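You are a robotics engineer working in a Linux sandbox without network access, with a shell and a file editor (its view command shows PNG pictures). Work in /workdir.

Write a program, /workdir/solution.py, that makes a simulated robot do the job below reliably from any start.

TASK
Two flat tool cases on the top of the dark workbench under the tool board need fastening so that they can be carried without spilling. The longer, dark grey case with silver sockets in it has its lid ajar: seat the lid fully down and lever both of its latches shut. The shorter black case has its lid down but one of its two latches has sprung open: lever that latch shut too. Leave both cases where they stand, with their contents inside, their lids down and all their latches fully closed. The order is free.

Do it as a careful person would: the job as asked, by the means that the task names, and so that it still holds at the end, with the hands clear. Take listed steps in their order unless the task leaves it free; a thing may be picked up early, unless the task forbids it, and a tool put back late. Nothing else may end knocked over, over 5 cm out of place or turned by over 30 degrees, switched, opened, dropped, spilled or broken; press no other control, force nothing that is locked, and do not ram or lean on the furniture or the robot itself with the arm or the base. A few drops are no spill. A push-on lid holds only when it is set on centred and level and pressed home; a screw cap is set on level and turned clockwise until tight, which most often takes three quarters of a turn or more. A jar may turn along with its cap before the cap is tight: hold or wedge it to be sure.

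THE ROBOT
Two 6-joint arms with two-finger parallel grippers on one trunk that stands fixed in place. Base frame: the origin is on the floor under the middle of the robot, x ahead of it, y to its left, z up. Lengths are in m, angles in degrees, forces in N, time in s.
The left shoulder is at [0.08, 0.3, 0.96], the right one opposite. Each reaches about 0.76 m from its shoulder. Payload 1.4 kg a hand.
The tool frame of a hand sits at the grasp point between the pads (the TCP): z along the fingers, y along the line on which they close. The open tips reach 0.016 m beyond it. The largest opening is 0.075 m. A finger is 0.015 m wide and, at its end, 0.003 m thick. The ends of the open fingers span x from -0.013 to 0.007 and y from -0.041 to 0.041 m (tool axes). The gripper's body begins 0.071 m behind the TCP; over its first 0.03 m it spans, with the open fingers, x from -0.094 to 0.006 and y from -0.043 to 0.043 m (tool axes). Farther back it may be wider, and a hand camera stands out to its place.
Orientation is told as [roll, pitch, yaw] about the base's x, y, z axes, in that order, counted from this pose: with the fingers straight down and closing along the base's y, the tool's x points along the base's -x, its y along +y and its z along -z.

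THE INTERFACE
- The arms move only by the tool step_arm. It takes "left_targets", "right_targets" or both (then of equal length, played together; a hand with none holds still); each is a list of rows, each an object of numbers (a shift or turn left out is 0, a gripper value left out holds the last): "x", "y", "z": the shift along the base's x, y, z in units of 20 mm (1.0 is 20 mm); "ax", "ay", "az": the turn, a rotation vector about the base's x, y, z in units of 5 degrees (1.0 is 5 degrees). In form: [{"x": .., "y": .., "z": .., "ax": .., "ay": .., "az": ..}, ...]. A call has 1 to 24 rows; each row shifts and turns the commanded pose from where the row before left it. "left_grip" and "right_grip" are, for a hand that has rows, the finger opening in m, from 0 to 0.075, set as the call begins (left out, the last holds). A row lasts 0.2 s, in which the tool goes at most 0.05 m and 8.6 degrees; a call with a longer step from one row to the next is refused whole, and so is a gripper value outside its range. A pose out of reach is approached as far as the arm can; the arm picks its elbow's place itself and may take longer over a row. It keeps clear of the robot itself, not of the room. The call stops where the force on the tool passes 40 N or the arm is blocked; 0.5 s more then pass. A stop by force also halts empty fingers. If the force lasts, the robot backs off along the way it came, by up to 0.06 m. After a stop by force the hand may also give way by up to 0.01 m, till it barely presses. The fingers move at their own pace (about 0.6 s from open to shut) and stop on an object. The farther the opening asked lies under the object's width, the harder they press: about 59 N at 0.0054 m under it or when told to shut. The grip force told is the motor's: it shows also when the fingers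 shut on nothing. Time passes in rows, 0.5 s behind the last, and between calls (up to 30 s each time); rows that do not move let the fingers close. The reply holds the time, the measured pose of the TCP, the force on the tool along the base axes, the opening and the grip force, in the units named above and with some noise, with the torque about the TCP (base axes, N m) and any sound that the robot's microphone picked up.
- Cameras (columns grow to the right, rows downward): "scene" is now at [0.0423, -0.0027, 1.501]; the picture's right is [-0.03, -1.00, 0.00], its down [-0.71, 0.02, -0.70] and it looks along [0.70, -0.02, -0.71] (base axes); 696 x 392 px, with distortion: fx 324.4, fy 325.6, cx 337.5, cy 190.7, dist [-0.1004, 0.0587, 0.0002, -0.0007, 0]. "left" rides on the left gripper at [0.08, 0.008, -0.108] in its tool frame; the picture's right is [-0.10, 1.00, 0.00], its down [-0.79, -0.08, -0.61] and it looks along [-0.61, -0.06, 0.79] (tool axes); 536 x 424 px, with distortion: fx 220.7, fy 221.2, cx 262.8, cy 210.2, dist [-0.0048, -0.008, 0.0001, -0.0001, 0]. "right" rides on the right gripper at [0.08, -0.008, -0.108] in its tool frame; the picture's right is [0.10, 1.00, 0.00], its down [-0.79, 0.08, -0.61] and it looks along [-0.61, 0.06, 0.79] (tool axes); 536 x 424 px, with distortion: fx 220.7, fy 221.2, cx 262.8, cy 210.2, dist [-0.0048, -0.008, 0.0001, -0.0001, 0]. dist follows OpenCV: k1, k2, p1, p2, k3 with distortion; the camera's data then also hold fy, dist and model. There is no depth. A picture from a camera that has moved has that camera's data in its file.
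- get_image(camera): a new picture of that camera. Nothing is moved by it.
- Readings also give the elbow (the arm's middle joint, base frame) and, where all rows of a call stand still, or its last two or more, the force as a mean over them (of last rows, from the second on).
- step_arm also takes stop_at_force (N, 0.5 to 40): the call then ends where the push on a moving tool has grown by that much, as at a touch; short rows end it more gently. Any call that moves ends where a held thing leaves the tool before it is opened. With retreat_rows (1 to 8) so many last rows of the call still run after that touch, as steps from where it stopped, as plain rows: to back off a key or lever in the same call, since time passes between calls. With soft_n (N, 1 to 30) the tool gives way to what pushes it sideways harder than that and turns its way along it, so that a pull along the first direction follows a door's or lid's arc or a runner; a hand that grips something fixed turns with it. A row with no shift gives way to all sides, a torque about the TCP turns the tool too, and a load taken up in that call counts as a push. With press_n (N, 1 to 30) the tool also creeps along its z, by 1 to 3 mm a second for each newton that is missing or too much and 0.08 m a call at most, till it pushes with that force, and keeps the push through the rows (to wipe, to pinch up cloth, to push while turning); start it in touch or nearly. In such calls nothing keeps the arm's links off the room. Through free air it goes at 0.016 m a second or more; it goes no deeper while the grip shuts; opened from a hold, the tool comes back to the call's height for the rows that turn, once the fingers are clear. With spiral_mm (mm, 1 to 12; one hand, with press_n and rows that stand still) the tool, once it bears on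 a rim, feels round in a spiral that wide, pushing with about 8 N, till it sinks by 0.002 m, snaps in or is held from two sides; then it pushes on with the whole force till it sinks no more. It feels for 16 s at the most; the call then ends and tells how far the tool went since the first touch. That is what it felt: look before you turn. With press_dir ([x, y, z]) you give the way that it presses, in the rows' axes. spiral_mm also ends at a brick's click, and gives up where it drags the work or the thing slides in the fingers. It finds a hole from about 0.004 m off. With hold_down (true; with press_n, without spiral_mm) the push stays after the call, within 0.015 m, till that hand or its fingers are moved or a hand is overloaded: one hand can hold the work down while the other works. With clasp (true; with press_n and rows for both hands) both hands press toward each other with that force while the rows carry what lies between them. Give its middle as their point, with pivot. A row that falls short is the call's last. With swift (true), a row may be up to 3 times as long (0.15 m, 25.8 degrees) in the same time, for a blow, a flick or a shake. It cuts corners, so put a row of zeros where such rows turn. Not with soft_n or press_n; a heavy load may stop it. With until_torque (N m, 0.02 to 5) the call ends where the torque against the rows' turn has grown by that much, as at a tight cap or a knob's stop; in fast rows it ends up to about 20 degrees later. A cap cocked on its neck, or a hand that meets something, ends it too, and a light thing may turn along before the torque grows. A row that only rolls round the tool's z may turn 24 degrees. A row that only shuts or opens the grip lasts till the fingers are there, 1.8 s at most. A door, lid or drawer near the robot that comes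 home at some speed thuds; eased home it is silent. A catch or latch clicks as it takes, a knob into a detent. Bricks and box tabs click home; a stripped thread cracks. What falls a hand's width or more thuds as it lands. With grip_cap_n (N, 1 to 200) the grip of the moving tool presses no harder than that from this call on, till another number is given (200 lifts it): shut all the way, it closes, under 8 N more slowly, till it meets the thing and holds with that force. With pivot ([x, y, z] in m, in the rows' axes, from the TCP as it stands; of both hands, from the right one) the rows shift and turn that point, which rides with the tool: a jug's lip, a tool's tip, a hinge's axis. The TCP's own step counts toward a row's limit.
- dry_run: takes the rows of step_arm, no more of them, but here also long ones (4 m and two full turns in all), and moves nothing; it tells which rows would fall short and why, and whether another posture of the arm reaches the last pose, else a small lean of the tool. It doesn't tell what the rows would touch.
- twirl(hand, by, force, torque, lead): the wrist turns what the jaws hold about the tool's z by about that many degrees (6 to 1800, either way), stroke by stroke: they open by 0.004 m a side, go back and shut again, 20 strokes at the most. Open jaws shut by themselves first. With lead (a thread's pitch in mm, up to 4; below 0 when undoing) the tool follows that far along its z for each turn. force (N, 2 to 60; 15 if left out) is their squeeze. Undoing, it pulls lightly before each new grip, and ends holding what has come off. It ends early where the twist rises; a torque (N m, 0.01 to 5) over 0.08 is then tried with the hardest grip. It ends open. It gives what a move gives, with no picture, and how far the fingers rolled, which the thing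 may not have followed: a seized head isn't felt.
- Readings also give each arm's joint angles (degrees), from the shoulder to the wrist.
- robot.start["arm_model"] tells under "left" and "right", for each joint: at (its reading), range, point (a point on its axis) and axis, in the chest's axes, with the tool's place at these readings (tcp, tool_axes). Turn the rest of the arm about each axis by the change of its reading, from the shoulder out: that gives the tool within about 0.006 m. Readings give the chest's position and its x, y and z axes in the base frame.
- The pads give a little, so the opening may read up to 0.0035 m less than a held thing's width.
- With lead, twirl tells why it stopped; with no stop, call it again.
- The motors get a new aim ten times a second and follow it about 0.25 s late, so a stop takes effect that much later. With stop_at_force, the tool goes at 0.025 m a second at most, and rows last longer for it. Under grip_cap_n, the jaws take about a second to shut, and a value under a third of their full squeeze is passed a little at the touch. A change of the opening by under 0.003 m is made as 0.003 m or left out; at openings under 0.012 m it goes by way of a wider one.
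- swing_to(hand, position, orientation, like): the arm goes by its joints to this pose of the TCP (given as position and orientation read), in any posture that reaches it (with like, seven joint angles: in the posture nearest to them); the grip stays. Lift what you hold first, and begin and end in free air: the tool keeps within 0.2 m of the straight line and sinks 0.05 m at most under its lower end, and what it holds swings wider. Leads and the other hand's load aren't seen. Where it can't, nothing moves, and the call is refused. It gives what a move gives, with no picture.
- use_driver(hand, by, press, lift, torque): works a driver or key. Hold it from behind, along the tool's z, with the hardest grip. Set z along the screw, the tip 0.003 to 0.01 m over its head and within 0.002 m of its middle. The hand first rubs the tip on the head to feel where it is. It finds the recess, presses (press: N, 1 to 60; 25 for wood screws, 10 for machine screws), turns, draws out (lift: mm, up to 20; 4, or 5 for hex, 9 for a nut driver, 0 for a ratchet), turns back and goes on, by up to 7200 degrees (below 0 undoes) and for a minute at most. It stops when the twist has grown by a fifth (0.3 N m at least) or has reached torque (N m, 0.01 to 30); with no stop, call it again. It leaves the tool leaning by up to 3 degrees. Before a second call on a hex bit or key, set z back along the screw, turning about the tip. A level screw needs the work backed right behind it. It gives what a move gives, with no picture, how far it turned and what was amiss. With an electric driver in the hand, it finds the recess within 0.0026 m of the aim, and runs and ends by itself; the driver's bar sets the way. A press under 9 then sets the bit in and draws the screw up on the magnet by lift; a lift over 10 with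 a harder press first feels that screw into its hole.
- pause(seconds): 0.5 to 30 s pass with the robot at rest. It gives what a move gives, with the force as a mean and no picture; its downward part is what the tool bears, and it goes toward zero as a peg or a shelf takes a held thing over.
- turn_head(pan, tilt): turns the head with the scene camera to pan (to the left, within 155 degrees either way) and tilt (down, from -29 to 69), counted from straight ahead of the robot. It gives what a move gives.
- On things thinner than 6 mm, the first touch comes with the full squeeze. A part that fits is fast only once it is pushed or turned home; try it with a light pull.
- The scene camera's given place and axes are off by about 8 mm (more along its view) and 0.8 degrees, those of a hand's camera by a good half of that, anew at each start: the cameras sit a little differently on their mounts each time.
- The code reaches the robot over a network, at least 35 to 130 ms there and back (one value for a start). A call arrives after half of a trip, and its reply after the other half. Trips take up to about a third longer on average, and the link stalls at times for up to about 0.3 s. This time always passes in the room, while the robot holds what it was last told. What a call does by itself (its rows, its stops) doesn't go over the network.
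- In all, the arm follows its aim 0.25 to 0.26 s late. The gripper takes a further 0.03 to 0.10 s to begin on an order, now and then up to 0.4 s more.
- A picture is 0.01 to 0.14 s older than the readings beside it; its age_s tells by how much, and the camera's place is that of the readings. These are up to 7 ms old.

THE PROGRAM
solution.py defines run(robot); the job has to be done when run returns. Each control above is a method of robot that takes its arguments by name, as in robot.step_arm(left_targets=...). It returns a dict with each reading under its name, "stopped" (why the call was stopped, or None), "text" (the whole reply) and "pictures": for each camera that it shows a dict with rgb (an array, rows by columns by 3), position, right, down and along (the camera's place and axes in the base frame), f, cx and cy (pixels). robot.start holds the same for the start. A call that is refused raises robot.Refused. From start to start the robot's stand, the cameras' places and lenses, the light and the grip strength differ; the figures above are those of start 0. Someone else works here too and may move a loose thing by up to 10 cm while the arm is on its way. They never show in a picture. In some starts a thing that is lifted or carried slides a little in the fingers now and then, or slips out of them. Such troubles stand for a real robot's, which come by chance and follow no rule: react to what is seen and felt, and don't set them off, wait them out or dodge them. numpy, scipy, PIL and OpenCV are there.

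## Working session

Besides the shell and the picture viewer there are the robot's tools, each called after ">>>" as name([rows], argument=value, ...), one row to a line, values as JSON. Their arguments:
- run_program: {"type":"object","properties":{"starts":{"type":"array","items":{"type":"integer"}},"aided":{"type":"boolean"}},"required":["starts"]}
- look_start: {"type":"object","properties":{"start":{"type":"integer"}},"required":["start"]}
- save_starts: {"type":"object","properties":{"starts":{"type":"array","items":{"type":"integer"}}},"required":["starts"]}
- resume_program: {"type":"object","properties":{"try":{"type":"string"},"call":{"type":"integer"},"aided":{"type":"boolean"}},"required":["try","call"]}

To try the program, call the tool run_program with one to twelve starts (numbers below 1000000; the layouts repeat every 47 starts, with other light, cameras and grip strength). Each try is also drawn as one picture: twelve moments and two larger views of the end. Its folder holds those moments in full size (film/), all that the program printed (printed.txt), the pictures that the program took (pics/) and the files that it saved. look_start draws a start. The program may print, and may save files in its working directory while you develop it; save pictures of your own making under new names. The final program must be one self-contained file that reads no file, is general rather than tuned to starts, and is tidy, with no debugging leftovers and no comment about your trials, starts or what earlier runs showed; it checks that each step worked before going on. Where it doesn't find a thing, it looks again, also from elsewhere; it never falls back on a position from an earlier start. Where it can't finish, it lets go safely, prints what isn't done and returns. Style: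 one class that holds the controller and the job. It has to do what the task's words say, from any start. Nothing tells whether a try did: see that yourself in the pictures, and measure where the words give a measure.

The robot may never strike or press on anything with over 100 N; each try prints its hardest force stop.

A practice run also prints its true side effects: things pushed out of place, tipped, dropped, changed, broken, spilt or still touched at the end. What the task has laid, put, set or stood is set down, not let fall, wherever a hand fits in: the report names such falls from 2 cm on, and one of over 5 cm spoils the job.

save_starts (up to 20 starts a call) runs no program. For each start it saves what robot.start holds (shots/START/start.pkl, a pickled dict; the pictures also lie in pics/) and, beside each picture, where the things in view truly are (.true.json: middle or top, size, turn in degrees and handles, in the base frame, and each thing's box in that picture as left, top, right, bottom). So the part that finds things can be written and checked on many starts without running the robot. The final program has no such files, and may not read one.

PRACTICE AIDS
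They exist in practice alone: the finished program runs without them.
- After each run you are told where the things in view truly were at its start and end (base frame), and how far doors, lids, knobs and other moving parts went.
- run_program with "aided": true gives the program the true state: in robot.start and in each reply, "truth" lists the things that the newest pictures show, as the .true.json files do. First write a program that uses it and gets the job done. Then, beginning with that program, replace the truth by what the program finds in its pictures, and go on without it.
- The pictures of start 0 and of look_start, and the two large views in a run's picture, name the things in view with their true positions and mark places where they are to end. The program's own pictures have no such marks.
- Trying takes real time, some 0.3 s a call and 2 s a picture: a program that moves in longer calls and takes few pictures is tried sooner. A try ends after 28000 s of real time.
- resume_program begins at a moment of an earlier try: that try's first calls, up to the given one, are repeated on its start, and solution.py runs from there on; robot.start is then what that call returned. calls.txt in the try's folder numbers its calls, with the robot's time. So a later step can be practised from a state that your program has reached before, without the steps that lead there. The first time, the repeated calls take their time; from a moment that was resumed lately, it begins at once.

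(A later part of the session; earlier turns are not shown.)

```bash
cd /workdir; wc p1.py p2.py; cat p1.py
```

```text
  444  3168 23131 p1.py
  438  2876 24479 p2.py
  882  6044 47610 total
"""Fastens two flat tool cases: seats the lids and levers the latches shut.

The cases slide at a touch, so a latch cannot simply be pushed home. It is swung up with one
finger, pinched by its top and bottom edges, and turned shut while the hand bears down on it.
The cases are found by fitting a model of their edges to the pictures.

A case's frame has its origin under the middle of its front wall, x into the case and z up.
"""
import contextlib
import itertools

import cv2
import numpy as np
from scipy.spatial.transform import Rotation

MM = 0.001
X, Y, Z = np.eye(3)
HANDS = ("left", "right")

# The cases (mm): length and depth, and the angles of lid and latches as the task describes them.
CASES = {"socket case": (260, 90, (30, 80, 80)), "bit case": (190, 80, (0, 0, 0))}
LID, LEFT_LATCH, RIGHT_LATCH = range(3)
LATCHES = (LEFT_LATCH, RIGHT_LATCH)
PART_NAMES = ("lid", "left latch", "right latch")
BODY = -1
FLOOR, WALL, SEAM, HEIGHT, LID_RADIUS = 7.4, 6.3, 29.0, 49.5, 9.2
# A latch (mm): its pin in the case's frame, and its plate's extent from the pin when shut.
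PIN_X, PIN_Z, PIN_SHARE = -3.0, 14.0, 0.37
LATCH_FACE, LATCH_FOOT, LATCH_TOP, LATCH_HALF_WIDTH = -5.9, -1.9, 29.2, 16.5
RAISED, OPEN = 8.0, 80.0  # degrees: where a latch's hook meets its keeper, and where it hangs open

# The gripper (mm, tool axes, y from the pad): a finger's outline as the hand's camera sees it.
FINGER = np.array([[6.4, 18.8, -40], [6.3, 7.2, -12], [6, 2.4, 16], [5.2, 0, 16], [-7.2, 0.2, 16.3], [-28, 0.5, -9.2]])
TIP = 16.0
JOINT_STIFFNESS = np.array([80, 80, np.inf, 80, 10, 10, 10])  # N m per radian

# The face normals of a box with bevelled edges.
SLABS = np.array([[1, 0, 0], [0, 1, 0], [0, 0, 1], [0, 1, 1], [0, 1, -1],
                  [1, 0, 1], [1, 0, -1], [1, 1, 0], [1, -1, 0]], float)


# ---------------------------------------------------------------- frames

def turn(axis, degrees):
    return Rotation.from_rotvec(np.radians(degrees) * np.asarray(axis, float)).as_matrix()


def frame(rotation=np.eye(3), origin=(0, 0, 0)):
    f = np.eye(4)
    f[:3, :3], f[:3, 3] = rotation, origin
    return f


def apply(f, points):
    return np.asarray(points, float) @ f[:3, :3].T + f[:3, 3]


def difference(f, start):
    """The shift and the rotation vector that lead from start to f."""
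    return np.r_[f[:3, 3] - start[:3, 3], Rotation.from_matrix(f[:3, :3] @ start[:3, :3].T).as_rotvec()]


def stepped(f, step):
    return frame(Rotation.from_rotvec(step[3:6]).as_matrix() @ f[:3, :3], f[:3, 3] + step[:3])


def swing(centre, axis, degrees):
    """The turn about an axis through centre."""
    rotation = turn(axis, degrees)
    return frame(rotation, centre - rotation @ centre)


def pointing(down=0, yaw=0, roll=0):
    """The tool's axes with the fingers along x, then pitched down, yawed and rolled (degrees)."""
    return turn(Z, yaw) @ turn(Y, down - 90) @ np.diag([-1.0, 1, -1]) @ turn(Z, roll)


def heading(case):
    return np.degrees(np.arctan2(case["pose"][1, 0], case["pose"][0, 0]))


def overlap(case, other):
    """Whether two cases would stand well inside each other."""
    x, y, _ = (np.linalg.inv(other["pose"]) @ case["pose"])[:3, 3] / MM
    return abs(x) < 0.7 * other["depth"] and abs(y) < 0.4 * (case["length"] + other["length"])


def latch_side(latch):
    return 1 if latch == LEFT_LATCH else -1


def pin_place(case, latch):
    return np.array([PIN_X, latch_side(latch) * PIN_SHARE * case["length"], PIN_Z]) * MM


def pin_frame(case, latch):
    return case["pose"] @ frame(origin=pin_place(case, latch))


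# ---------------------------------------------------------------- pictures

def make_view(picture):
    """A picture prepared for fitting. Its first shade is high on wood and low on grey plastic, its second is brightness."""
    rgb = cv2.GaussianBlur(picture["rgb"].astype(np.float32), (0, 0), 0.6)
    grey = rgb.mean(2)
    yellow = 0.6 * rgb[..., 0] + 0.4 * rgb[..., 1] - rgb[..., 2]
    light = cv2.GaussianBlur(grey, (0, 0), 0.8) + 15
    warmth = cv2.GaussianBlur(yellow, (0, 0), 1.0) / light
    u, _, v = np.linalg.svd(np.array([picture[axis] for axis in ("right", "down", "along")], float).T)
    return dict(colour=np.dstack([grey, 1.5 * yellow]),
                shades=np.dstack([np.clip(warmth, -0.2, 0.3) / 0.1 + np.log(light) / 0.6, np.log(grey + 15)]),
                usable=np.pad(np.ones(np.subtract(grey.shape, 8), np.float32), 4),
                camera=frame(u @ v, picture["position"]),
                f=np.array([picture["f"], picture.get("fy", picture["f"])]),
                centre=np.array([picture["cx"], picture["cy"]]),
                distortion=picture.get("dist", [0] * 5))


def project(view, points):
    local = (points - view["camera"][:3, 3]) @ view["camera"][:3, :3]
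    x, y = (local[..., i] / np.maximum(local[..., 2], 1e-3) for i in (0, 1))
    r2 = np.minimum(x * x + y * y, 3.0)
    k1, k2, p1, p2, k3 = view["distortion"]
    radial = 1 + r2 * (k1 + r2 * (k2 + r2 * k3))
    bent = np.stack([x * radial + 2 * p1 * x * y + p2 * (r2 + 2 * x * x),
                     y * radial + 2 * p2 * x * y + p1 * (r2 + 2 * y * y)], -1)
    return bent * view["f"] + view["centre"]


def sample(image, pixels):
    grid = np.clip(pixels, -50, 5000).astype(np.float32).reshape(len(pixels), -1, 2)
    values = cv2.remap(image, grid, None, cv2.INTER_LINEAR, borderMode=cv2.BORDER_CONSTANT)
    return values.reshape(pixels.shape[:-1] + image.shape[2:])


def mask_gripper(view, tool, opening):
    """Marks as unusable what a hand's own gripper covers of its camera's picture."""
    cover = np.zeros(view["usable"].shape, np.uint8)
    outline = np.vstack([[6.4, 30, -60], FINGER, [-50, 1, -40]]) * MM + Y * opening / 2
    for side in (1, -1):
        cv2.fillPoly(cover, [project(view, apply(tool, outline * [1, side, 1])).round().astype(np.int32)], 1)
    cover[int(project(view, apply(tool, [0.006, 0, -0.046]))[1]):] = 1
    view["usable"] *= 1 - cv2.dilate(cover, np.ones((7, 7), np.uint8))


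# ---------------------------------------------------------------- models
# A thing is a dict with its "pose", the "angles" of its moving parts, and the function that
# gives its "edges" in a view: their points, directions, outward normals, parts and weights,
# whether they are on its rim, and the sign of the step in brightness across them (0: unknown).

def case_boxes(case):
    """A case as boxes with bevelled edges: (frame, half size, bevel, part)."""
    end, depth = case["length"] / 2 - 0.9, case["depth"]
    body, lid = frame(), frame(turn(Y, case["angles"][LID]), np.array([depth, 0, SEAM]) * MM)
    boxes = [(body, (0, -end, 0), (depth, end, FLOOR), FLOOR / 2, BODY),
             (body, (0, -end, FLOOR), (WALL, end, SEAM), 3.0, BODY),
             (body, (depth - WALL, -end, FLOOR), (depth, end, SEAM), 3.0, BODY),
             (body, (WALL, end - WALL, FLOOR), (depth - WALL, end, SEAM), 3.0, BODY),
             (body, (WALL, -end, FLOOR), (depth - WALL, WALL - end, SEAM), 3.0, BODY),
             (lid, (-depth, 0.4 - end, -0.4), (0, end - 0.4, HEIGHT - SEAM), LID_RADIUS, LID)]
    for latch in LATCHES:
        pin = pin_place(case, latch)
        lever, y, w = frame(turn(Y, -case["angles"][latch]), pin), pin[1] / MM, LATCH_HALF_WIDTH
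        plate = (lever, (LATCH_FACE, -w, LATCH_FOOT), (LATCH_FACE + 2.6, w, LATCH_TOP), 0.7, latch)
        hook = (lever, (LATCH_FACE + 2.6, -w, LATCH_TOP - 3), (2.6, w, LATCH_TOP), 0.7, latch)
        bracket = (body, (-5.9, y - w, PIN_Z - 4), (1, y + w, PIN_Z + 4), 0.7, BODY)
        keeper = (lid, (-4.8 - depth, y - w, 2.5), (3 - depth, y + w, 8.5), 0.7, LID)
        boxes += [plate, hook, bracket, keeper]
    return [(case["pose"] @ f @ frame(origin=np.add(low, high) / 2 * MM), np.subtract(high, low) / 2 * MM, bevel * MM, part)
            for f, low, high, bevel, part in boxes]


def edge_lines(half, bevel, chamfered, eye):
    """The lines that a box's edge shows, in the first quadrant of its cross-section: (place, normal)."""
    core = half - bevel
    sight = eye - core
    faces_seen = sight > bevel
    if chamfered:
        lines = [(core + (bevel, 0), np.array([0.92, 0.38])), (core + (0, bevel), np.array([0.38, 0.92]))]
        return [line for line, seen in zip(lines, faces_seen) if seen or sight.sum() > bevel]
    if faces_seen.all():
        return [(core + 0.7 * bevel, np.array([0.7, 0.7]))] if bevel < MM else []
    if not faces_seen.any():
        return []
    aside = np.array([-sight[1], sight[0]]) / np.hypot(*sight)
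    normal = sight * bevel / (sight @ sight) + aside * np.sign(aside.sum())
    return [(core + normal * bevel, normal)]


def corner_arc(half, radius, eye, signs):
    """Points, directions and normals along the outline of a box's round corner."""
    centre = (half - radius) * signs
    distance = np.linalg.norm(eye - centre)
    sight = (eye - centre) / distance
    aside = np.cross(sight, Z) / np.hypot(*sight[:2])
    angles = np.radians(np.arange(0, 360, 15))[:, None]
    normals = np.cos(angles) * aside + np.sin(angles) * np.cross(sight, aside) + sight * radius / distance
    normals = normals[(normals * signs > 0).all(1)]
    return np.stack([centre + normals * radius, np.cross(sight, normals), normals], 1)


def box_edges(box, eye, spacing):
    """Points, directions and normals along the lines that a box shows, a spacing (radians) apart."""
    f, half, bevel, part = box
    eye = (eye - f[:3, 3]) @ f[:3, :3]
    pieces = [np.zeros((0, 3, 3))]
    for axis, across in enumerate(([1, 2], [2, 0], [0, 1])):
        count = int(round(2 * (half[axis] - bevel) / (spacing * np.linalg.norm(eye))))
        for signs in np.array(list(itertools.product((1, -1), repeat=2))) if count else ():
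            for place, normal in edge_lines(half[across], bevel, part == BODY and bevel > MM, eye[across] * signs):
                line = np.zeros((count, 3, 3))
                line[:, 0, axis] = ((2 * np.arange(count) + 1) / count - 1) * (half[axis] - bevel)
                line[:, 0, across], line[:, 1, axis], line[:, 2, across] = place * signs, 1, normal * signs
                pieces.append(line)
    if bevel > 5 * MM:
        pieces += [corner_arc(half, bevel, eye, np.array(signs)) for signs in itertools.product((1, -1), repeat=3)]
    edges = np.concatenate(pieces) @ f[:3, :3].T
    edges[:, 0] += f[:3, 3]
    return edges


def cast(boxes, eye, points):
    """For the sight lines through points: how far each gets (1 at its point), and the normal of the face it meets."""
    reach, facing = np.full(len(points), np.inf), np.zeros((len(points), 3))
    for f, half, bevel, part in boxes:
        normals = f[:3, :3] @ SLABS.T
        start, way = (eye - f[:3, 3]) @ normals, (points - eye) @ normals + 1e-12
        cut = bevel * np.r_[[0.05] * 3, [1.0 if part == BODY else 0.8] * 6]
        extent = np.abs(SLABS) @ (half - 0.05 * MM) - cut
        low, high = (-extent - start) / way, (extent - start) / way
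        entries = np.minimum(low, high)
        face, entry = entries.argmax(1), entries.max(1)
        hit = (entry < np.maximum(low, high).min(1)) & (entry < reach) & (entry > 0)
        reach[hit] = entry[hit]
        facing[hit] = -np.sign(way[hit, face[hit]])[:, None] * (normals / np.linalg.norm(SLABS, axis=1)).T[face[hit]]
    return reach, facing


def case_edges(view, case):
    eye, up = view["camera"][:3, 3], case["pose"][:3, 2]
    boxes = case_boxes(case)
    pieces = [box_edges(box, eye, 3 / view["f"][0]) for box in boxes]
    part = np.repeat([box[3] for box in boxes], [len(piece) for piece in pieces])
    point, along, out = np.concatenate(pieces).transpose(1, 0, 2)
    for other in case.get("neighbours", ()):
        boxes += case_boxes(dict(other, pose=case["pose"] @ other["pose"]))
    seen = ((sample(view["usable"], project(view, point)) > 0) & ((point - case["pose"][:3, 3]) @ up > 2 * MM)
            & (cast(boxes, eye, point + 0.6 * MM * out * (part == LID)[:, None])[0] > 0.997))
    point, along, out, part = point[seen], along[seen], out[seen], part[seen]
    aside = np.cross(point - eye, along)
    aside *= (np.sign((aside * out).sum(1)) / np.linalg.norm(aside, axis=1))[:, None]
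    pixel = aside * np.linalg.norm(point - eye, axis=1, keepdims=True) / view["f"][0]
    reach, facing = cast(boxes, eye, np.vstack([point + k * pixel for k in (-1.2, 1.2, 3)]))
    reach, facing = reach.reshape(3, len(point)), facing.reshape(3, len(point), 3)
    rim = np.isinf(reach[1:]).all(0) & (aside @ up > -0.7)
    shade = np.where(np.isinf(reach), -0.7, np.minimum(facing @ up, 0.3))
    step = shade[1] - shade[0]
    sign = np.where(rim, 1, np.sign(step) * (np.abs(step) > 0.5) * np.isfinite(reach[1]))
    weight = np.where(rim, 2, np.where((sign != 0) | (part > LID), 1, 0.3))
    weight *= np.where((part <= LID) & (np.abs(along @ case["pose"][:3, 1]) > 0.95), 0.5, 1)
    weight *= ~((part > LID) & ((facing[0] * facing[1]).sum(1) > 0.99) & (np.abs(reach[:2] - 1) < 0.04).all(0))
    return dict(point=point, along=along, out=aside, part=part, rim=rim, sign=sign, weight=weight)


def finger_edges(view, gripper):
    rows = []
    for side in (1, -1):
        corners = apply(gripper["pose"], (FINGER * MM + Y * gripper["opening"] / 2) * [1, side, 1])
        stretches = ((12, side * Y), (14, side * Y), (1, Z), (4, -side * Y), (18, -side * Y))
        for start, way, (count, out) in zip(corners, np.diff(corners, axis=0), stretches):
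            rows += [(start + way * (i + 0.5) / count, way / np.linalg.norm(way), out) for i in range(count)]
    point, along, out = np.array(rows).transpose(1, 0, 2)
    ones = np.ones(len(point))
    return dict(point=point, along=along, out=out, part=BODY * ones, rim=ones > 0, sign=ones, weight=ones)


# ---------------------------------------------------------------- fitting

def in_picture(view, edges):
    """Pixels, outward normals and weights of the edges in a view."""
    pixels = project(view, edges["point"])
    along, out = (project(view, edges["point"] + 1e-4 * edges[way]) - pixels for way in ("along", "out"))
    length = np.linalg.norm(along, axis=1) + 1e-9
    normals = along[:, ::-1] * [1, -1] / length[:, None]
    normals *= np.where((out * normals).sum(1) < 0, -1, 1)[:, None]
    full_length = 1e-4 * view["f"][0] / np.linalg.norm(edges["point"] - view["camera"][:3, 3], axis=1)
    return pixels, normals, edges["weight"] * sample(view["usable"], pixels) * np.minimum(1, 1.3 * length / full_length)


def edge_offsets(view, edges, pixels, normals, sigma):
    """How far along their normals the picture's edges lie from the pixels, and how clear they are (0 to 1)."""
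    span = np.ceil(2.5 * sigma + 1)
    ticks = np.arange(-span, span + 0.1, 0.5)
    line = pixels[:, None] + normals[:, None] * ticks[:, None]
    aside = (normals[:, ::-1] * [1, -1])[:, None]
    profile = sum(sample(view["colour"], line + k * aside) for k in (-1.5, 0, 1.5)) / 3
    change = profile[:, 2:] - profile[:, :-2]
    slope = np.linalg.norm(change, axis=2)
    before, here, after = slope[:, :-2], slope[:, 1:-1], slope[:, 2:]
    rim, sign = edges["rim"][:, None], edges["sign"][:, None]
    peak = (here > before) & (here >= after) & (sign * (change[:, 1:-1, 0] + 2 * rim * change[:, 1:-1, 1]) >= 0)
    place = ticks[2:-2] + 0.25 * np.clip((after - before) / np.maximum(2 * here - before - after, 1e-6), -1, 1)
    clear = peak * here ** 2 / (here ** 2 + np.where(rim, 36, 9)) * np.exp(-0.5 * (place / sigma) ** 2)
    return (clear * place).sum(1) / (clear.sum(1) + 1e-9), clear.max(1)


def motions(thing, edges):
    """How each edge point moves with the thing's shift, its turn and the angles of its parts."""
    points, pose = edges["point"], thing["pose"]
    moves = np.zeros((len(points), 9, 3))
    moves[:, :3] = np.eye(3)
    moves[:, 3:6] = np.cross(np.eye(3), (points - pose[:3, 3])[:, None])
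    hinge, pin = apply(pose, np.array([[thing.get("depth", 0), 0, SEAM], [PIN_X, 0, PIN_Z]]) * MM)
    for part, at, way in ((LID, hinge, 1), (LEFT_LATCH, pin, -1), (RIGHT_LATCH, pin, -1)):
        moves[:, 6 + part] = way * np.cross(pose[:3, 1], points - at) * (edges["part"] == part)[:, None]
    return moves


def refine(view, thing, prior, spread, sigmas=(2, 1.5, 1, 0.8)):
    """Draws a thing's edges onto the picture's, within a spread (nine values) of the prior; adds how well they match."""
    for sigma in sigmas:
        edges = thing["edges"](view, thing)
        if len(edges["point"]) < 20:
            return dict(thing, match=0.0, seen=0.0)
        pixels, normals, weight = in_picture(view, edges)
        nudged = project(view, edges["point"][:, None] + 1e-5 * motions(thing, edges))
        jacobian = ((nudged - pixels[:, None]) * normals[:, None]).sum(2) / 1e-5
        gone = np.r_[difference(thing["pose"], prior["pose"]), np.radians(thing["angles"] - prior["angles"])]
        step = np.zeros(9)
        for _ in range(4):
            offset, clear = edge_offsets(view, edges, pixels + normals * (jacobian @ step)[:, None], normals, sigma)
            weighted = jacobian.T * weight * clear / (clear + 0.2) * 0.2 / sigma ** 2
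            step += np.linalg.solve(weighted @ jacobian + np.diag(spread ** -2.0),
                                    weighted @ offset - (gone + step) / spread ** 2)
        thing = dict(thing, pose=stepped(thing["pose"], step), angles=thing["angles"] + np.degrees(step[6:]))
    return dict(thing, match=(weight * clear).sum() / (weight.sum() + 20), seen=weight.sum())


def contrast_scores(view, origin, edges, steps, gap):
    """For each rigid step about origin: how well the picture's shades then differ across the edges."""
    rim, sign, normals = edges["rim"], edges["sign"], edges["normal"]
    weight = edges["weight"] * np.where(rim, 1, min(1, (1.5 / gap) ** 2))
    scores = []
    for some in np.array_split(steps, len(steps) // 2000 + 1):
        turned = (edges["point"] - origin) @ Rotation.from_rotvec(some[:, 3:]).as_matrix().transpose(0, 2, 1)
        pixels = project(view, turned + (origin + some[:, :3])[:, None])
        outer, inner = (sample(view["shades"], pixels + way * gap * normals) for way in (1, -1))
        seen = sample(view["usable"], pixels) * weight
        step = np.tanh(np.where(rim, (outer - inner)[..., 0] / 1.2, (outer - inner)[..., 1] / 0.25))
        scores.append((seen * np.where(sign == 0, np.abs(step), sign * step)).sum(1) / (seen.sum(1) + 0.25 * weight.sum()))
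    return np.concatenate(scores)


def reach_of(x, y, z, degrees):
    """Half ranges for a search: shifts in mm, and turns in degrees (one value, or about x, y and z)."""
    return np.r_[np.array([x, y, z]) * MM, np.radians(degrees) * np.ones(3)]


def search(view, thing, reach, count=4000, keep=3, gap=5.0):
    """The thing at those poses within reach (six half ranges) where its edges fit best."""
    edges = thing["edges"](view, thing)
    if edges["rim"].sum() < 15:
        return []
    _, edges["normal"], edges["weight"] = in_picture(view, edges)

    def some_of(weight, number):
        chosen = np.searchsorted(np.cumsum(weight) / weight.sum(), (np.arange(number) + 0.5) / number)
        return dict({key: values[chosen] for key, values in edges.items()}, weight=np.ones(number))

    rim, every, origin = some_of(edges["weight"] * edges["rim"], 60), some_of(edges["weight"], 160), thing["pose"][:3, 3]
    random = np.random.default_rng(0)
    steps = random.uniform(-1, 1, (count, 6)) * reach
    scores = contrast_scores(view, origin, rim, steps, gap)
    cell = np.minimum(reach, np.repeat([0.02, 0.12], 3))
    found = []
    for _ in range(keep):
        best, covariance = steps[np.argmax(scores)], np.diag(cell ** 2 / 4)
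        scores[(np.abs(steps - best) <= cell / 2)[:, :3].all(1)] = -1
        for narrower in np.geomspace(gap, 1.2, 6):
            near = random.multivariate_normal(best, covariance, 400)
            score = contrast_scores(view, origin, every, near, narrower) - 0.01 * ((near / (reach + 1e-9)) ** 2).sum(1)
            elite = near[np.argsort(-score)[:30]]
            best, covariance = elite.mean(0), 1.5 * np.cov(elite.T)
        found.append(dict(thing, pose=stepped(thing["pose"], best), contrast=score.max()))
    return found


def fit(view, thing, reach, **options):
    """The best fit of a rigid thing within reach of its pose, leaving out those that have it largely out of view."""
    spread = np.r_[np.maximum(reach, 1e-3), [1e-4] * 3]
    fits = [refine(view, start, thing, spread) for start in [thing] + search(view, thing, reach, **options)]
    most = max(found["seen"] for found in fits)
    return max((found for found in fits if found["seen"] >= 0.55 * most), key=lambda found: found["match"])


def with_angle(case, part, angle):
    angles = case["angles"].copy()
    angles[part] = angle
    return dict(case, angles=angles)


def lid_states(case):
    """The case with its lid as it may stand: down, as the task describes it, or as last seen."""
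    return [with_angle(case, LID, angle) for angle in sorted({0, case["ajar"], round(case["angles"][LID], -1)})]


def read_lid(view, case):
    """The lid's angle as the picture shows it."""
    def support(trial):
        edges = case_edges(view, trial)
        pixels, normals, weight = in_picture(view, edges)
        return weight @ (edge_offsets(view, edges, pixels, normals, 1.0)[1] - 0.35)

    best = max((with_angle(case, LID, angle) for angle in range(0, 46, 2)), key=support)
    return refine(view, best, best, np.r_[[0.002] * 3, [0.01] * 3, 0.05, 1e-4, 1e-4], sigmas=(1, 0.8))["angles"][LID]


def unevenness(view, case, latch):
    """How much the brightness varies, but for a steady slope, where the latch's plain face should be."""
    plate = pin_frame(case, latch) @ frame(turn(Y, -case["angles"][latch]))
    spots = np.array([(LATCH_FACE, y, z) for y in np.linspace(-13, 13, 9) for z in np.linspace(2, 25, 12)])
    sight = view["camera"][:3, 3] - plate[:3, 3]
    pixels = project(view, apply(plate, spots * MM))
    seen = sample(view["usable"], pixels) > 0.9
    if -sight @ plate[:3, 0] < 0.3 * np.linalg.norm(sight) or seen.sum() < 30:
        return 0.12
    brightness = sample(view["shades"], pixels)[seen, 1]
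    return np.std(brightness - spots[seen] @ np.linalg.lstsq(spots[seen], brightness, rcond=None)[0])


def read_latch(view, case, latch):
    """The latch's angle as the picture shows it, mainly by the slant of its sides."""
    def latch_edges(view, case):
        edges = case_edges(view, case)
        edges["weight"] = np.where(np.abs(edges["along"] @ case["pose"][:3, 1]) > 0.95, 1.0, 3.0) * (edges["weight"] > 0)
        return {key: values[edges["part"] == latch] for key, values in edges.items()}

    def refined(start, sigmas):
        return refine(view, start, start, np.r_[[0.002] * 3, [1e-4] * 4, 0.2, 0.2], sigmas)

    fits = [refined(dict(with_angle(case, latch, angle), edges=latch_edges), (2.5, 1.5, 1)) for angle in (4, 18, 32, 46, 62, 80)]
    best = max(fits, key=lambda found: found["match"] - 2 * unevenness(view, found, latch))
    angle = refined(best, (1, 0.8, 0.8))["angles"][latch]
    return angle if angle < 55 else OPEN
```

```bash
cd /workdir; cat p2.py | head -420
```

```text
# ---------------------------------------------------------------- the controller and the job

class Setback(Exception):
    """A step did not work; the hand is withdrawn and the step is tried anew."""


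class CaseFastener:
    WIDE_OPEN = 0.075
    STANDPOINTS = ((-0.125, 0, 0.065), (-0.14, 0.015, 0.075), (-0.125, -0.015, 0.055))  # to look at a case from
    STRADDLE = 0.06      # the opening that goes round a raised latch
    STROKES = ((-20, 16), (-14, 21), (-10.5, 23), (-7.5, 24))  # where the fingertip's strokes end (mm from the pin)
    NOSE_UP = ((11, 17), (10, 13))  # degrees: by the latch's angle, how far the fingers point up as they pinch it
    TWISTS = (17.5, 20.5, 23)  # degrees by which the hand then has turned, pull by pull
    GAP = -7.5           # the height (mm from the pin) at which the lower pad passes between bench and latch
    LOW = 22.0           # degrees: a latch that leans out more is raised before it is pinched
    LEAN = 0.13          # how far under the hand its aim lies while it bears down on a latch
    SHUT = (2.5, 20, 20)  # the largest angles that read as shut: lid, latches
    ROUNDS, TRIES = 5, 3  # on a case, and on a latch within a round

    def __init__(self, robot):
        self.robot = robot
        self.now = dict(robot.start)
        self.aim = {hand: self.pose(hand) for hand in HANDS}
        self.mount = {}                # where each hand's camera truly sits
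        self.head_error = np.zeros(3)  # from where the head sees a thing to where the hands see it
        self.cases = {}                # each case as the head last saw it
        self.loose = {}                # each case's parts that were last seen open
        self.homes = {}                # for each latch, its case's pose before the work on it
        self.unclicked = set()         # the latches that were worked on and have not clicked yet
        self.clicked = False
        self.at_work = None            # the hand that is away from its resting place
        self.setbacks = 0

    # ------------------------------------------------------------ moving

    def call(self, control, **arguments):
        reply = getattr(self.robot, control)(**arguments)
        self.now.update(reply)
        self.clicked |= "click" in reply["text"]
        return reply

    def pose(self, hand):
        rotation = Rotation.from_euler("xyz", self.now[f"{hand}_orientation"], degrees=True).as_matrix()
        return frame(rotation @ pointing(down=90), self.now[f"{hand}_position"])

    def lag(self, hand):
        """How far the hand trails its aim on the way ahead."""
        return self.aim[hand][0, 3] - self.pose(hand)[0, 3]

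    def opening(self, hand):
        return self.now[f"{hand}_gripper_width"]

    def move(self, hand, *aims, stride=0.03, wait=0, grip=None, pressing=False):
        """Leads the hand's aim along straight lines. A hand that is pressing may end up blocked, which unloads it."""
        rows = []
        for start, aim in zip((self.aim[hand],) + aims, aims):
            way = difference(aim, start)
            count = int(max(np.linalg.norm(way[:3]) / stride, np.linalg.norm(way[3:]) / np.radians(7))) + 1
            step = way / count / np.repeat([0.02, np.radians(5)], 3)
            rows += [dict(zip(("x", "y", "z", "ax", "ay", "az"), map(float, step)))] * count
        rows += [{"x": 0.0}] * wait
        for first in range(0, len(rows), 24):
            arguments = {f"{hand}_targets": rows[first:first + 24]}
            if grip is not None:
                arguments[f"{hand}_grip"] = grip
            reply = self.call("step_arm", **arguments)
            if reply["stopped"] or "out of reach" in reply["text"]:
                self.aim[hand] = self.pose(hand)
                if reply["stopped"] and not (pressing and "blocked" in reply["stopped"]):
                    raise Setback(f"the {hand} arm was stopped: {reply['stopped']}")
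                return
        self.aim[hand] = aims[-1]

    def steer(self, hand, goal, within=(2, 2, 3), stride=0.02, tries=4, grip=None):
        """Brings the hand itself to the goal, though its soft joints leave it off its aim.

        within gives the tolerances in mm. An axis with an infinite one is left alone, and then so are the turns.
        """
        tolerance = np.r_[np.array(within) * MM, [np.radians(1.5) if np.isfinite(within).all() else np.inf] * 3]
        for attempt in range(tries):
            error = difference(goal, self.pose(hand)) * np.isfinite(tolerance)
            if (np.abs(error) < tolerance).all() and (attempt or grip is None):
                return
            self.move(hand, stepped(self.aim[hand], error * (0.8 if attempt else 1)), stride=stride, grip=grip)
            if self.lag(hand) > 0.012:
                raise Setback(f"something is in the {hand} hand's way")

    def shift(self, hand, way, stride=0.008, **options):
        self.move(hand, stepped(self.aim[hand], np.r_[way, np.zeros(3)]), stride=stride, **options)

    def park(self, hand):
        """Takes the hand back, clear of the bench and of the head's view."""
        side = 1 if hand == "left" else -1
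        goal = frame(pointing(down=30), (0.38, side * 0.33, 1.05))
        here = self.pose(hand)
        dip = max(np.degrees(np.arcsin(here[2, 2])) + 8, 0)
        self.move(hand, frame(turn(Y, dip) @ here[:3, :3], here[:3, 3] - X * np.clip(here[0, 3] - goal[0, 3], 0, 0.08)))
        self.move(hand, goal, stride=0.04, grip=self.WIDE_OPEN)
        self.at_work = None

    def bent(self, hand, point, force, torque, lean):
        """The aim that lies lean away and makes the arm's springy joints exert such a force at point, and such a torque."""
        model = self.robot.start["arm_model"][hand]
        link = frame(np.array(self.now["chest axes"]).T, self.now["chest position"])
        joints = []
        for at, centre, axis, angle in zip(model["at"], model["point"], model["axis"], self.now[f"{hand}_joint angles"]):
            joints.append((apply(link, centre), link[:3, :3] @ axis))
            link = link @ swing(centre, axis, angle - at)
        bends = np.array([axis @ (np.cross(point - centre, force) + torque) for centre, axis in joints]) / JOINT_STIFFNESS
        shift = sum(bend * np.cross(axis, point - centre) for bend, (centre, axis) in zip(bends, joints))
        aim = self.pose(hand)
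        for bend, (centre, axis) in reversed(list(zip(bends * lean / np.linalg.norm(shift), joints))):
            aim = swing(centre, axis, np.degrees(bend)) @ aim
        return aim

    # ------------------------------------------------------------ looking

    def view(self, camera):
        return make_view(self.call("get_image", camera=camera)["pictures"][camera])

    def find(self, view, name):
        """The case where the head's camera shows it, or None. Its angles are left for a hand to read."""
        length, depth, angles = CASES[name]
        case = dict(length=length, depth=depth, ajar=angles[LID], angles=np.array(angles, float), edges=case_edges,
                    pose=frame(origin=(0.65, 0, 1.07)))
        others = [other for other_name, other in self.cases.items() if other_name != name]
        reach = reach_of(200, 450, 80, (0, 0, 15))
        if name in self.cases:
            case, reach = dict(self.cases[name], neighbours=()), reach_of(120, 120, 10, (0, 0, 15))
        elif others:
            case["pose"][2, 3], reach[2] = others[0]["pose"][2, 3], 0.02
        spread = np.r_[0.03, 0.03, reach[2] / 2, 0.02, 0.02, 0.1, [1e-4] * 3]
        fits = [refine(view, start, start, spread)
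                for state in lid_states(case) for start in search(view, state, reach, count=40000, keep=8, gap=3.5)]
        fits = [found for found in fits if found["match"] > 0.35 and not any(overlap(found, other) for other in others)]
        best = max(fits, key=lambda found: found["match"] + found["contrast"], default=None)
        return best and dict(best, angles=case["angles"])

    def locate(self, name):
        """Looks for the case with the head, turning it if need be."""
        for pan, tilt in ((None, None), (0, 38), (25, 38), (-25, 38)):
            if pan is not None:
                self.call("turn_head", pan=pan, tilt=tilt)
            case = self.find(self.view("scene"), name)
            if case:
                self.cases[name] = case
                return dict(case, neighbours=[dict(other, pose=np.linalg.inv(case["pose"]) @ other["pose"])
                                              for other in self.cases.values() if other is not case])
        raise Setback("it is not to be seen")

    def hand_view(self, hand):
        """A view from the hand. The first one shows, by the fingers, where the camera truly sits."""
        view, tool = self.view(hand), self.pose(hand)
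        if hand not in self.mount:
            view["camera"] = np.linalg.inv(tool) @ view["camera"]
            gripper = dict(pose=frame(), angles=np.zeros(3), opening=self.opening(hand), edges=finger_edges)
            gripper = fit(view, gripper, reach_of(12, 12, 12, 0.3), count=2500, gap=3)
            if gripper["match"] < 0.55:
                raise Setback(f"the {hand} camera does not show its fingers clearly")
            self.mount[hand] = np.linalg.inv(gripper["pose"]) @ view["camera"]
        view["camera"] = tool @ self.mount[hand]
        mask_gripper(view, tool, self.opening(hand))
        return view

    def look(self, hand, case, reach, parts=()):
        """The case as the hand sees it, with the angles of the given parts read anew.

        A wide search has to match better than a narrow one, and a first try better than a repeated one.
        """
        view = self.hand_view(hand)
        effort = dict(count=40000, keep=10) if reach[0] > 0.02 else dict(count=14000, keep=6)
        fits = [fit(view, state, reach, **effort) for state in (lid_states(case) if LID in parts else [case])]
        case = max(fits, key=lambda found: found["match"])
        for part in parts:
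            angle = read_lid(view, case) if part == LID else read_latch(view, case, part)
            changed, case = abs(angle - case["angles"][part]) > 6, with_angle(case, part, angle)
            if changed:
                case = fit(view, case, np.minimum(reach, reach_of(8, 8, 8, 3)))
        if case["match"] < (0.42 if reach[0] < 0.01 else 0.52) - 0.025 * min(self.setbacks, 2):
            raise Setback(f"the {hand} hand does not see it clearly")
        return case

    def face(self, name, latches):
        """Brings the nearer hand before these latches, and looks at them and the lid; a setback changes the standpoint."""
        case = self.locate(name)
        expected = dict(case, pose=frame(origin=self.head_error) @ case["pose"])
        spot = apply(expected["pose"], np.mean([pin_place(case, latch) for latch in latches], 0) * Y)
        hand = self.at_work = "left" if spot[1] > 0.02 else "right"
        standpoint = frame(pointing(down=5), self.STANDPOINTS[self.setbacks % len(self.STANDPOINTS)])
        self.steer(hand, frame(turn(Z, heading(case)), spot) @ standpoint, (8, 8, 8), 0.04, grip=self.WIDE_OPEN)
        case = self.look(hand, expected, reach_of(42, 42, 55, 5), (LID, *latches))
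        self.head_error += difference(case["pose"], expected["pose"])[:3] / 2
        self.cases[name]["angles"] = case["angles"].copy()
        return hand, case

    # ------------------------------------------------------------ the lid

    def press_lid(self, hand, case):
        """Presses the lid down with the shut fingers, following its front edge so that the case stays put."""
        side = 1 if hand == "left" else -1
        rotation = pointing(8, -20 * side, 90 * side)

        def above_edge(angle, height):
            edge = turn(Y, angle) @ [LID_RADIUS - case["depth"], 0, HEIGHT - SEAM - LID_RADIUS]
            tip = edge + [case["depth"] + 18, side * 0.17 * case["length"], SEAM + LID_RADIUS + height]
            return case["pose"] @ frame(rotation, tip * MM - rotation[:, 2] * TIP * MM)

        angle = case["angles"][LID]
        ready = above_edge(angle, 35)
        self.move(hand, stepped(ready, np.r_[-0.11 * case["pose"][:3, 0], np.zeros(3)]), grip=0.0)
        self.steer(hand, ready, (4, 6, 10))
        offset = difference(self.aim[hand], self.pose(hand)) * [1, 1, 0, 0, 0, 0]
        for angle, height, back in ((angle, 0, 0), (0, -5, 3), (0, -35, 3), (0, 35, 9)):
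            aim = stepped(above_edge(angle, height), offset - np.r_[back * MM * X, np.zeros(3)])
            self.move(hand, aim, stride=0.004 if height <= 0 else 0.015, pressing=True)

    # ------------------------------------------------------------ a latch

    def fingertip_at(self, case, latch, x, z, opening=STRADDLE):
        """The level hand's pose, its fingers one over the other, that puts the lower pad's tip at x, z (mm from the pin)."""
        place = np.array([x - TIP, 0, z]) * MM + Z * opening / 2
        return pin_frame(case, latch) @ frame(pointing(roll=90 * latch_side(latch)), place)

    def fingertip(self, hand, case, latch):
        """Where the lower pad's tip is (mm from the pin)."""
        tool = np.linalg.inv(pin_frame(case, latch)) @ self.pose(hand)
        tips = apply(tool, [[0, side * self.opening(hand) / 2, TIP * MM] for side in (1, -1)]) / MM
        return tips[np.argmin(tips[:, 2])]

    def set_height(self, hand, case, latch, z, narrowest):
        """Brings the lower fingertip to a height by the jaws, which move more finely than the arm."""
        for _ in range(2):
            short = (z - self.fingertip(hand, case, latch)[2]) * MM
            opening = float(np.clip(self.opening(hand) - 2 * short, narrowest, self.WIDE_OPEN))
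            if abs(opening - self.opening(hand)) > 0.003:
                self.move(hand, self.aim[hand], wait=1, grip=opening)

    def look_at_latch(self, hand, case, latch, distance, reach):
        self.steer(hand, self.fingertip_at(case, latch, -distance, -7), (5, 5, 10), tries=2, grip=self.STRADDLE)
        return self.look(hand, case, reach, (latch,))

    def raise_latch(self, hand, case, latch):
        """Swings the latch up in strokes of the lower finger, which the closing jaws lift; a push would slide the case."""
        angle = np.radians(case["angles"][latch])
        strokes = [(x, z) for x, z in self.STROKES if x * np.cos(angle) + z * np.sin(angle) > LATCH_FACE]
        for number, (x, z) in enumerate(strokes):
            if number == 0:
                self.steer(hand, self.fingertip_at(case, latch, x - 18, z - 24, self.WIDE_OPEN), (3, 3, 3), grip=self.WIDE_OPEN)
            self.steer(hand, self.fingertip_at(case, latch, x, z - 24, self.WIDE_OPEN), (1, 3, 6), 0.008, grip=self.WIDE_OPEN)
            self.set_height(hand, case, latch, z, 0.014)
        return with_angle(case, latch, RAISED)

    def come_before(self, hand, case, latch):
        """Brings the lower fingertip before the gap under the raised latch, and looks from there."""
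        if self.fingertip(hand, case, latch)[0] < -15:
            self.steer(hand, self.fingertip_at(case, latch, -12, -2), (2, 3, 6), 0.008, grip=self.STRADDLE)
        self.steer(hand, self.fingertip_at(case, latch, -12, self.GAP), (np.inf, 3, 4), 0.008, tries=3, grip=self.STRADDLE)
        return self.look(hand, case, reach_of(8, 8, 6, (2, 2, 5)), (latch,))

    def slide_in(self, hand, case, latch, height):
        """Advances the lower finger at this height to the case's wall; tells whether it got past the bench's edge."""
        for _ in range(9):
            self.set_height(hand, case, latch, height, 0.046)
            x, y, z = self.fingertip(hand, case, latch)
            if x > 0:
                return True
            if self.lag(hand) > 0.01:
                break
            if z > height + 2.5 and self.opening(hand) > self.WIDE_OPEN - 0.002:
                raise Setback("the bench keeps the finger from getting under the latch")
            step = np.clip([2 - x, -0.5 * y, 0.5 * (height - z)], -4, 4)
            self.shift(hand, case["pose"][:3, :3] @ step * MM)
        self.shift(hand, -(self.lag(hand) + 0.01) * case["pose"][:3, 0])
        return False

    def straddle(self, hand, case, latch):
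        """Puts the lower finger into the gap between bench and latch, and so the upper one over the latch."""
        height = self.GAP
        for _ in range(4):
            passed = self.slide_in(hand, case, latch, height)
            case = self.look(hand, case, reach_of(6, 5, 5, 2))
            x, y, z = self.fingertip(hand, case, latch)
            if -0.5 < x < 6 and -15 < z < -3 and abs(y) < 12:
                return case
            if not passed:
                height += 2.5
            elif x < -3:
                height -= 2
        raise Setback("the fingers did not get round the latch")

    def pinch(self, hand, case, latch):
        """Tilts the fingers up about as far as the latch leans, and shuts them on it; tells whether they hold it well."""
        pin, here = pin_frame(case, latch), self.pose(hand)
        tip = self.fingertip(hand, case, latch)
        tilt = np.interp(case["angles"][latch], *self.NOSE_UP) - np.degrees(np.arcsin(here[:3, 2] @ pin[:3, 2]))
        way = difference(swing(apply(pin, tip * MM), pin[:3, 1], -tilt) @ here, here)
        way[2] += here[2, 3] - self.aim[hand][2, 3] - self.opening(hand) / 2 + (2 - tip[2]) * MM
        self.move(hand, stepped(self.aim[hand], way), stride=0.006)
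        self.move(hand, self.aim[hand], wait=1, grip=0.044)
        for _ in range(4):
            short = 3.5 - self.fingertip(hand, case, latch)[0]
            if short > 0.9 and self.lag(hand) < 0.012:
                self.shift(hand, pin[:3, 0] * min(short + 0.5, 4) * MM)
        if self.fingertip(hand, case, latch)[0] < 1:
            return False
        self.move(hand, self.aim[hand], wait=4, grip=0.0)
        return 0.027 < self.opening(hand) < 0.038

    def lever(self, hand, case, latch):
        """Turns the pinched latch about its pin till it clicks.

        The hand bears down, the harder if the case tips up, and pushes a little, as a pull would draw the pads off.
        """
        ahead, axis, _, pin = pin_frame(case, latch)[:3].T
        taken, lean = self.pose(hand), self.LEAN
        for goal in self.TWISTS:
            if self.clicked:
                break
            drift = apply(self.pose(hand) @ np.linalg.inv(taken), pin) - pin
            lean += 0.018 * (drift[2] > 0.005)
            offset = np.clip(-0.8 * drift @ ahead, 0.003, 0.006) * ahead - max(drift[2], 0) * Z
            aim = frame(origin=offset) @ self.bent(hand, pin, -3.0 * Z, 1.5 * axis, lean)
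            twist = max(goal - np.degrees(difference(self.pose(hand), taken)[3:] @ axis), 1)
            centre = pin - Z * lean / 3  # the aim's wrist lies lower than the true one, and so must its pivot
            turned = [swing(centre, axis, part) @ aim for part in np.linspace(0, twist, int(twist / 1.5) + 2)]
            self.move(hand, *turned, stride=0.015, pressing=True)
        self.move(hand, stepped(self.pose(hand), np.r_[0, 0, -0.012, 0, 0, 0]), stride=0.015)

    def let_go(self, hand):
        """Opens the hand and draws it straight back."""
        self.move(hand, self.aim[hand], wait=2, grip=self.STRADDLE)
        self.shift(hand, -0.03 * self.pose(hand)[:3, 2] * [1, 1, 0])

    def put_back(self, hand, case, latch, home):
        """Takes a case that has slid away by the sides of its latch, and draws it to the pose where it stood."""
        grasp = pin_frame(case, latch) @ frame(pointing(down=10), ((4 - TIP) * MM, 0, 2 * MM))
        self.steer(hand, frame(origin=-0.04 * case["pose"][:3, 0] + 0.01 * Z) @ grasp, (5, 3, 6), grip=0.05)
        self.steer(hand, grasp, (2, 3, 3), 0.01)
        self.move(hand, self.aim[hand], wait=4, grip=0.0)
        if abs(self.opening(hand) / MM - 2 * LATCH_HALF_WIDTH) > 5:
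            raise Setback("the fingers did not take the latch by its sides")
        pin = pin_frame(case, latch)[:3, 3]
        way = (apply(home, pin_place(case, latch)) - pin) * [1, 1, 0]
        goal = frame(origin=way) @ swing(pin, Z, heading(dict(pose=home)) - heading(case)) @ self.pose(hand)
        self.steer(hand, goal, (3, 6, 20), 0.006, tries=2)
        self.let_go(hand)

    def shut_latch(self, name, latch):
        """Raises the latch and levers it home, unless a close look shows that it has been shut all along."""
        hand, case = self.face(name, (latch,))
        home = self.homes.setdefault((name, latch), case["pose"])
        if (apply(case["pose"], pin_place(case, latch)) - apply(home, pin_place(case, latch)))[0] > 0.01:
            self.put_back(hand, case, latch, home)
            self.park(hand)
            hand, case = self.face(name, (latch,))
        self.move(hand, self.fingertip_at(case, latch, -110, -9), stride=0.04, grip=self.STRADDLE)
        case = self.look_at_latch(hand, case, latch, 55, reach_of(10, 12, 12, 3))
        if case["angles"][latch] <= self.SHUT[latch] and (name, latch) not in self.unclicked:
            return
        self.unclicked.add((name, latch))
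        for _ in range(self.TRIES):
            for _ in range(self.TRIES):
                if case["angles"][latch] > self.LOW:
                    case = self.raise_latch(hand, case, latch)
                case = self.come_before(hand, case, latch)
                if case["angles"][latch] <= self.LOW:
                    break
            else:
                raise Setback("the latch does not come up")
            if not self.clicked:
                case = self.straddle(hand, case, latch)
                if self.pinch(hand, case, latch):
                    self.lever(hand, case, latch)
            self.let_go(hand)
            if self.clicked:
                return
            case = self.look_at_latch(hand, with_angle(case, latch, RAISED), latch, 30, reach_of(15, 10, 8, (4, 4, 7)))
        raise Setback("the latch does not click home")

    # ------------------------------------------------------------ the job

    def attempt(self, step, *arguments):
        """Does one step and takes the hand back, letting go first if the step fails; tells whether it went through."""
        try:
            step(*arguments)
            if self.at_work:
                self.park(self.at_work)
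            return True
        except (Setback, self.robot.Refused) as setback:
            print(f"{arguments[0]}: {setback}")
            self.setbacks += 1
        for _ in range(self.TRIES):
            if self.at_work:
                with contextlib.suppress(Setback, self.robot.Refused):
                    self.move(self.at_work, self.pose(self.at_work), stride=0.015)
                    self.let_go(self.at_work)
                    self.park(self.at_work)
        return False

    def inspect(self, name):
        """Looks the case over, and presses its lid down if that stands open."""
        hand, case = self.face(name, LATCHES)
        if case["angles"][LID] > self.SHUT[LID]:
            self.press_lid(hand, case)
            self.park(hand)
            hand, case = self.face(name, LATCHES)
        self.loose[name] = {part for part in (LID, *LATCHES)
                            if case["angles"][part] > self.SHUT[part] or (name, part) in self.unclicked}

    def fasten(self, name):
        """Works on what is loose on the case; tells whether a last look then shows all of it shut."""
        for _ in range(self.ROUNDS):
            if not self.attempt(self.inspect, name) or LID in self.loose[name]:
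                continue
            if not self.loose[name]:
                return True
            for latch in sorted(self.loose[name]):
                self.clicked = False
```

```bash
cd /workdir; cat p2.py | tail -n +421
```

```text
                if self.attempt(self.shut_latch, name, latch) or self.clicked:
                    self.cases[name]["angles"][latch] = 0
                    self.unclicked.discard((name, latch))
        return self.attempt(self.inspect, name) and not self.loose[name]

    def run(self):
        for hand in HANDS:
            self.attempt(self.park, hand)
        for name in CASES:
            self.attempt(self.locate, name)
        for name in CASES:
            if not self.fasten(name):
                parts = ", ".join(PART_NAMES[part] for part in sorted(self.loose.get(name, ())))
                print(f"Not done: the {name} is not seen to be fastened" + (f" ({parts})." if parts else "."))


def run(robot):
    CaseFastener(robot).run()
```

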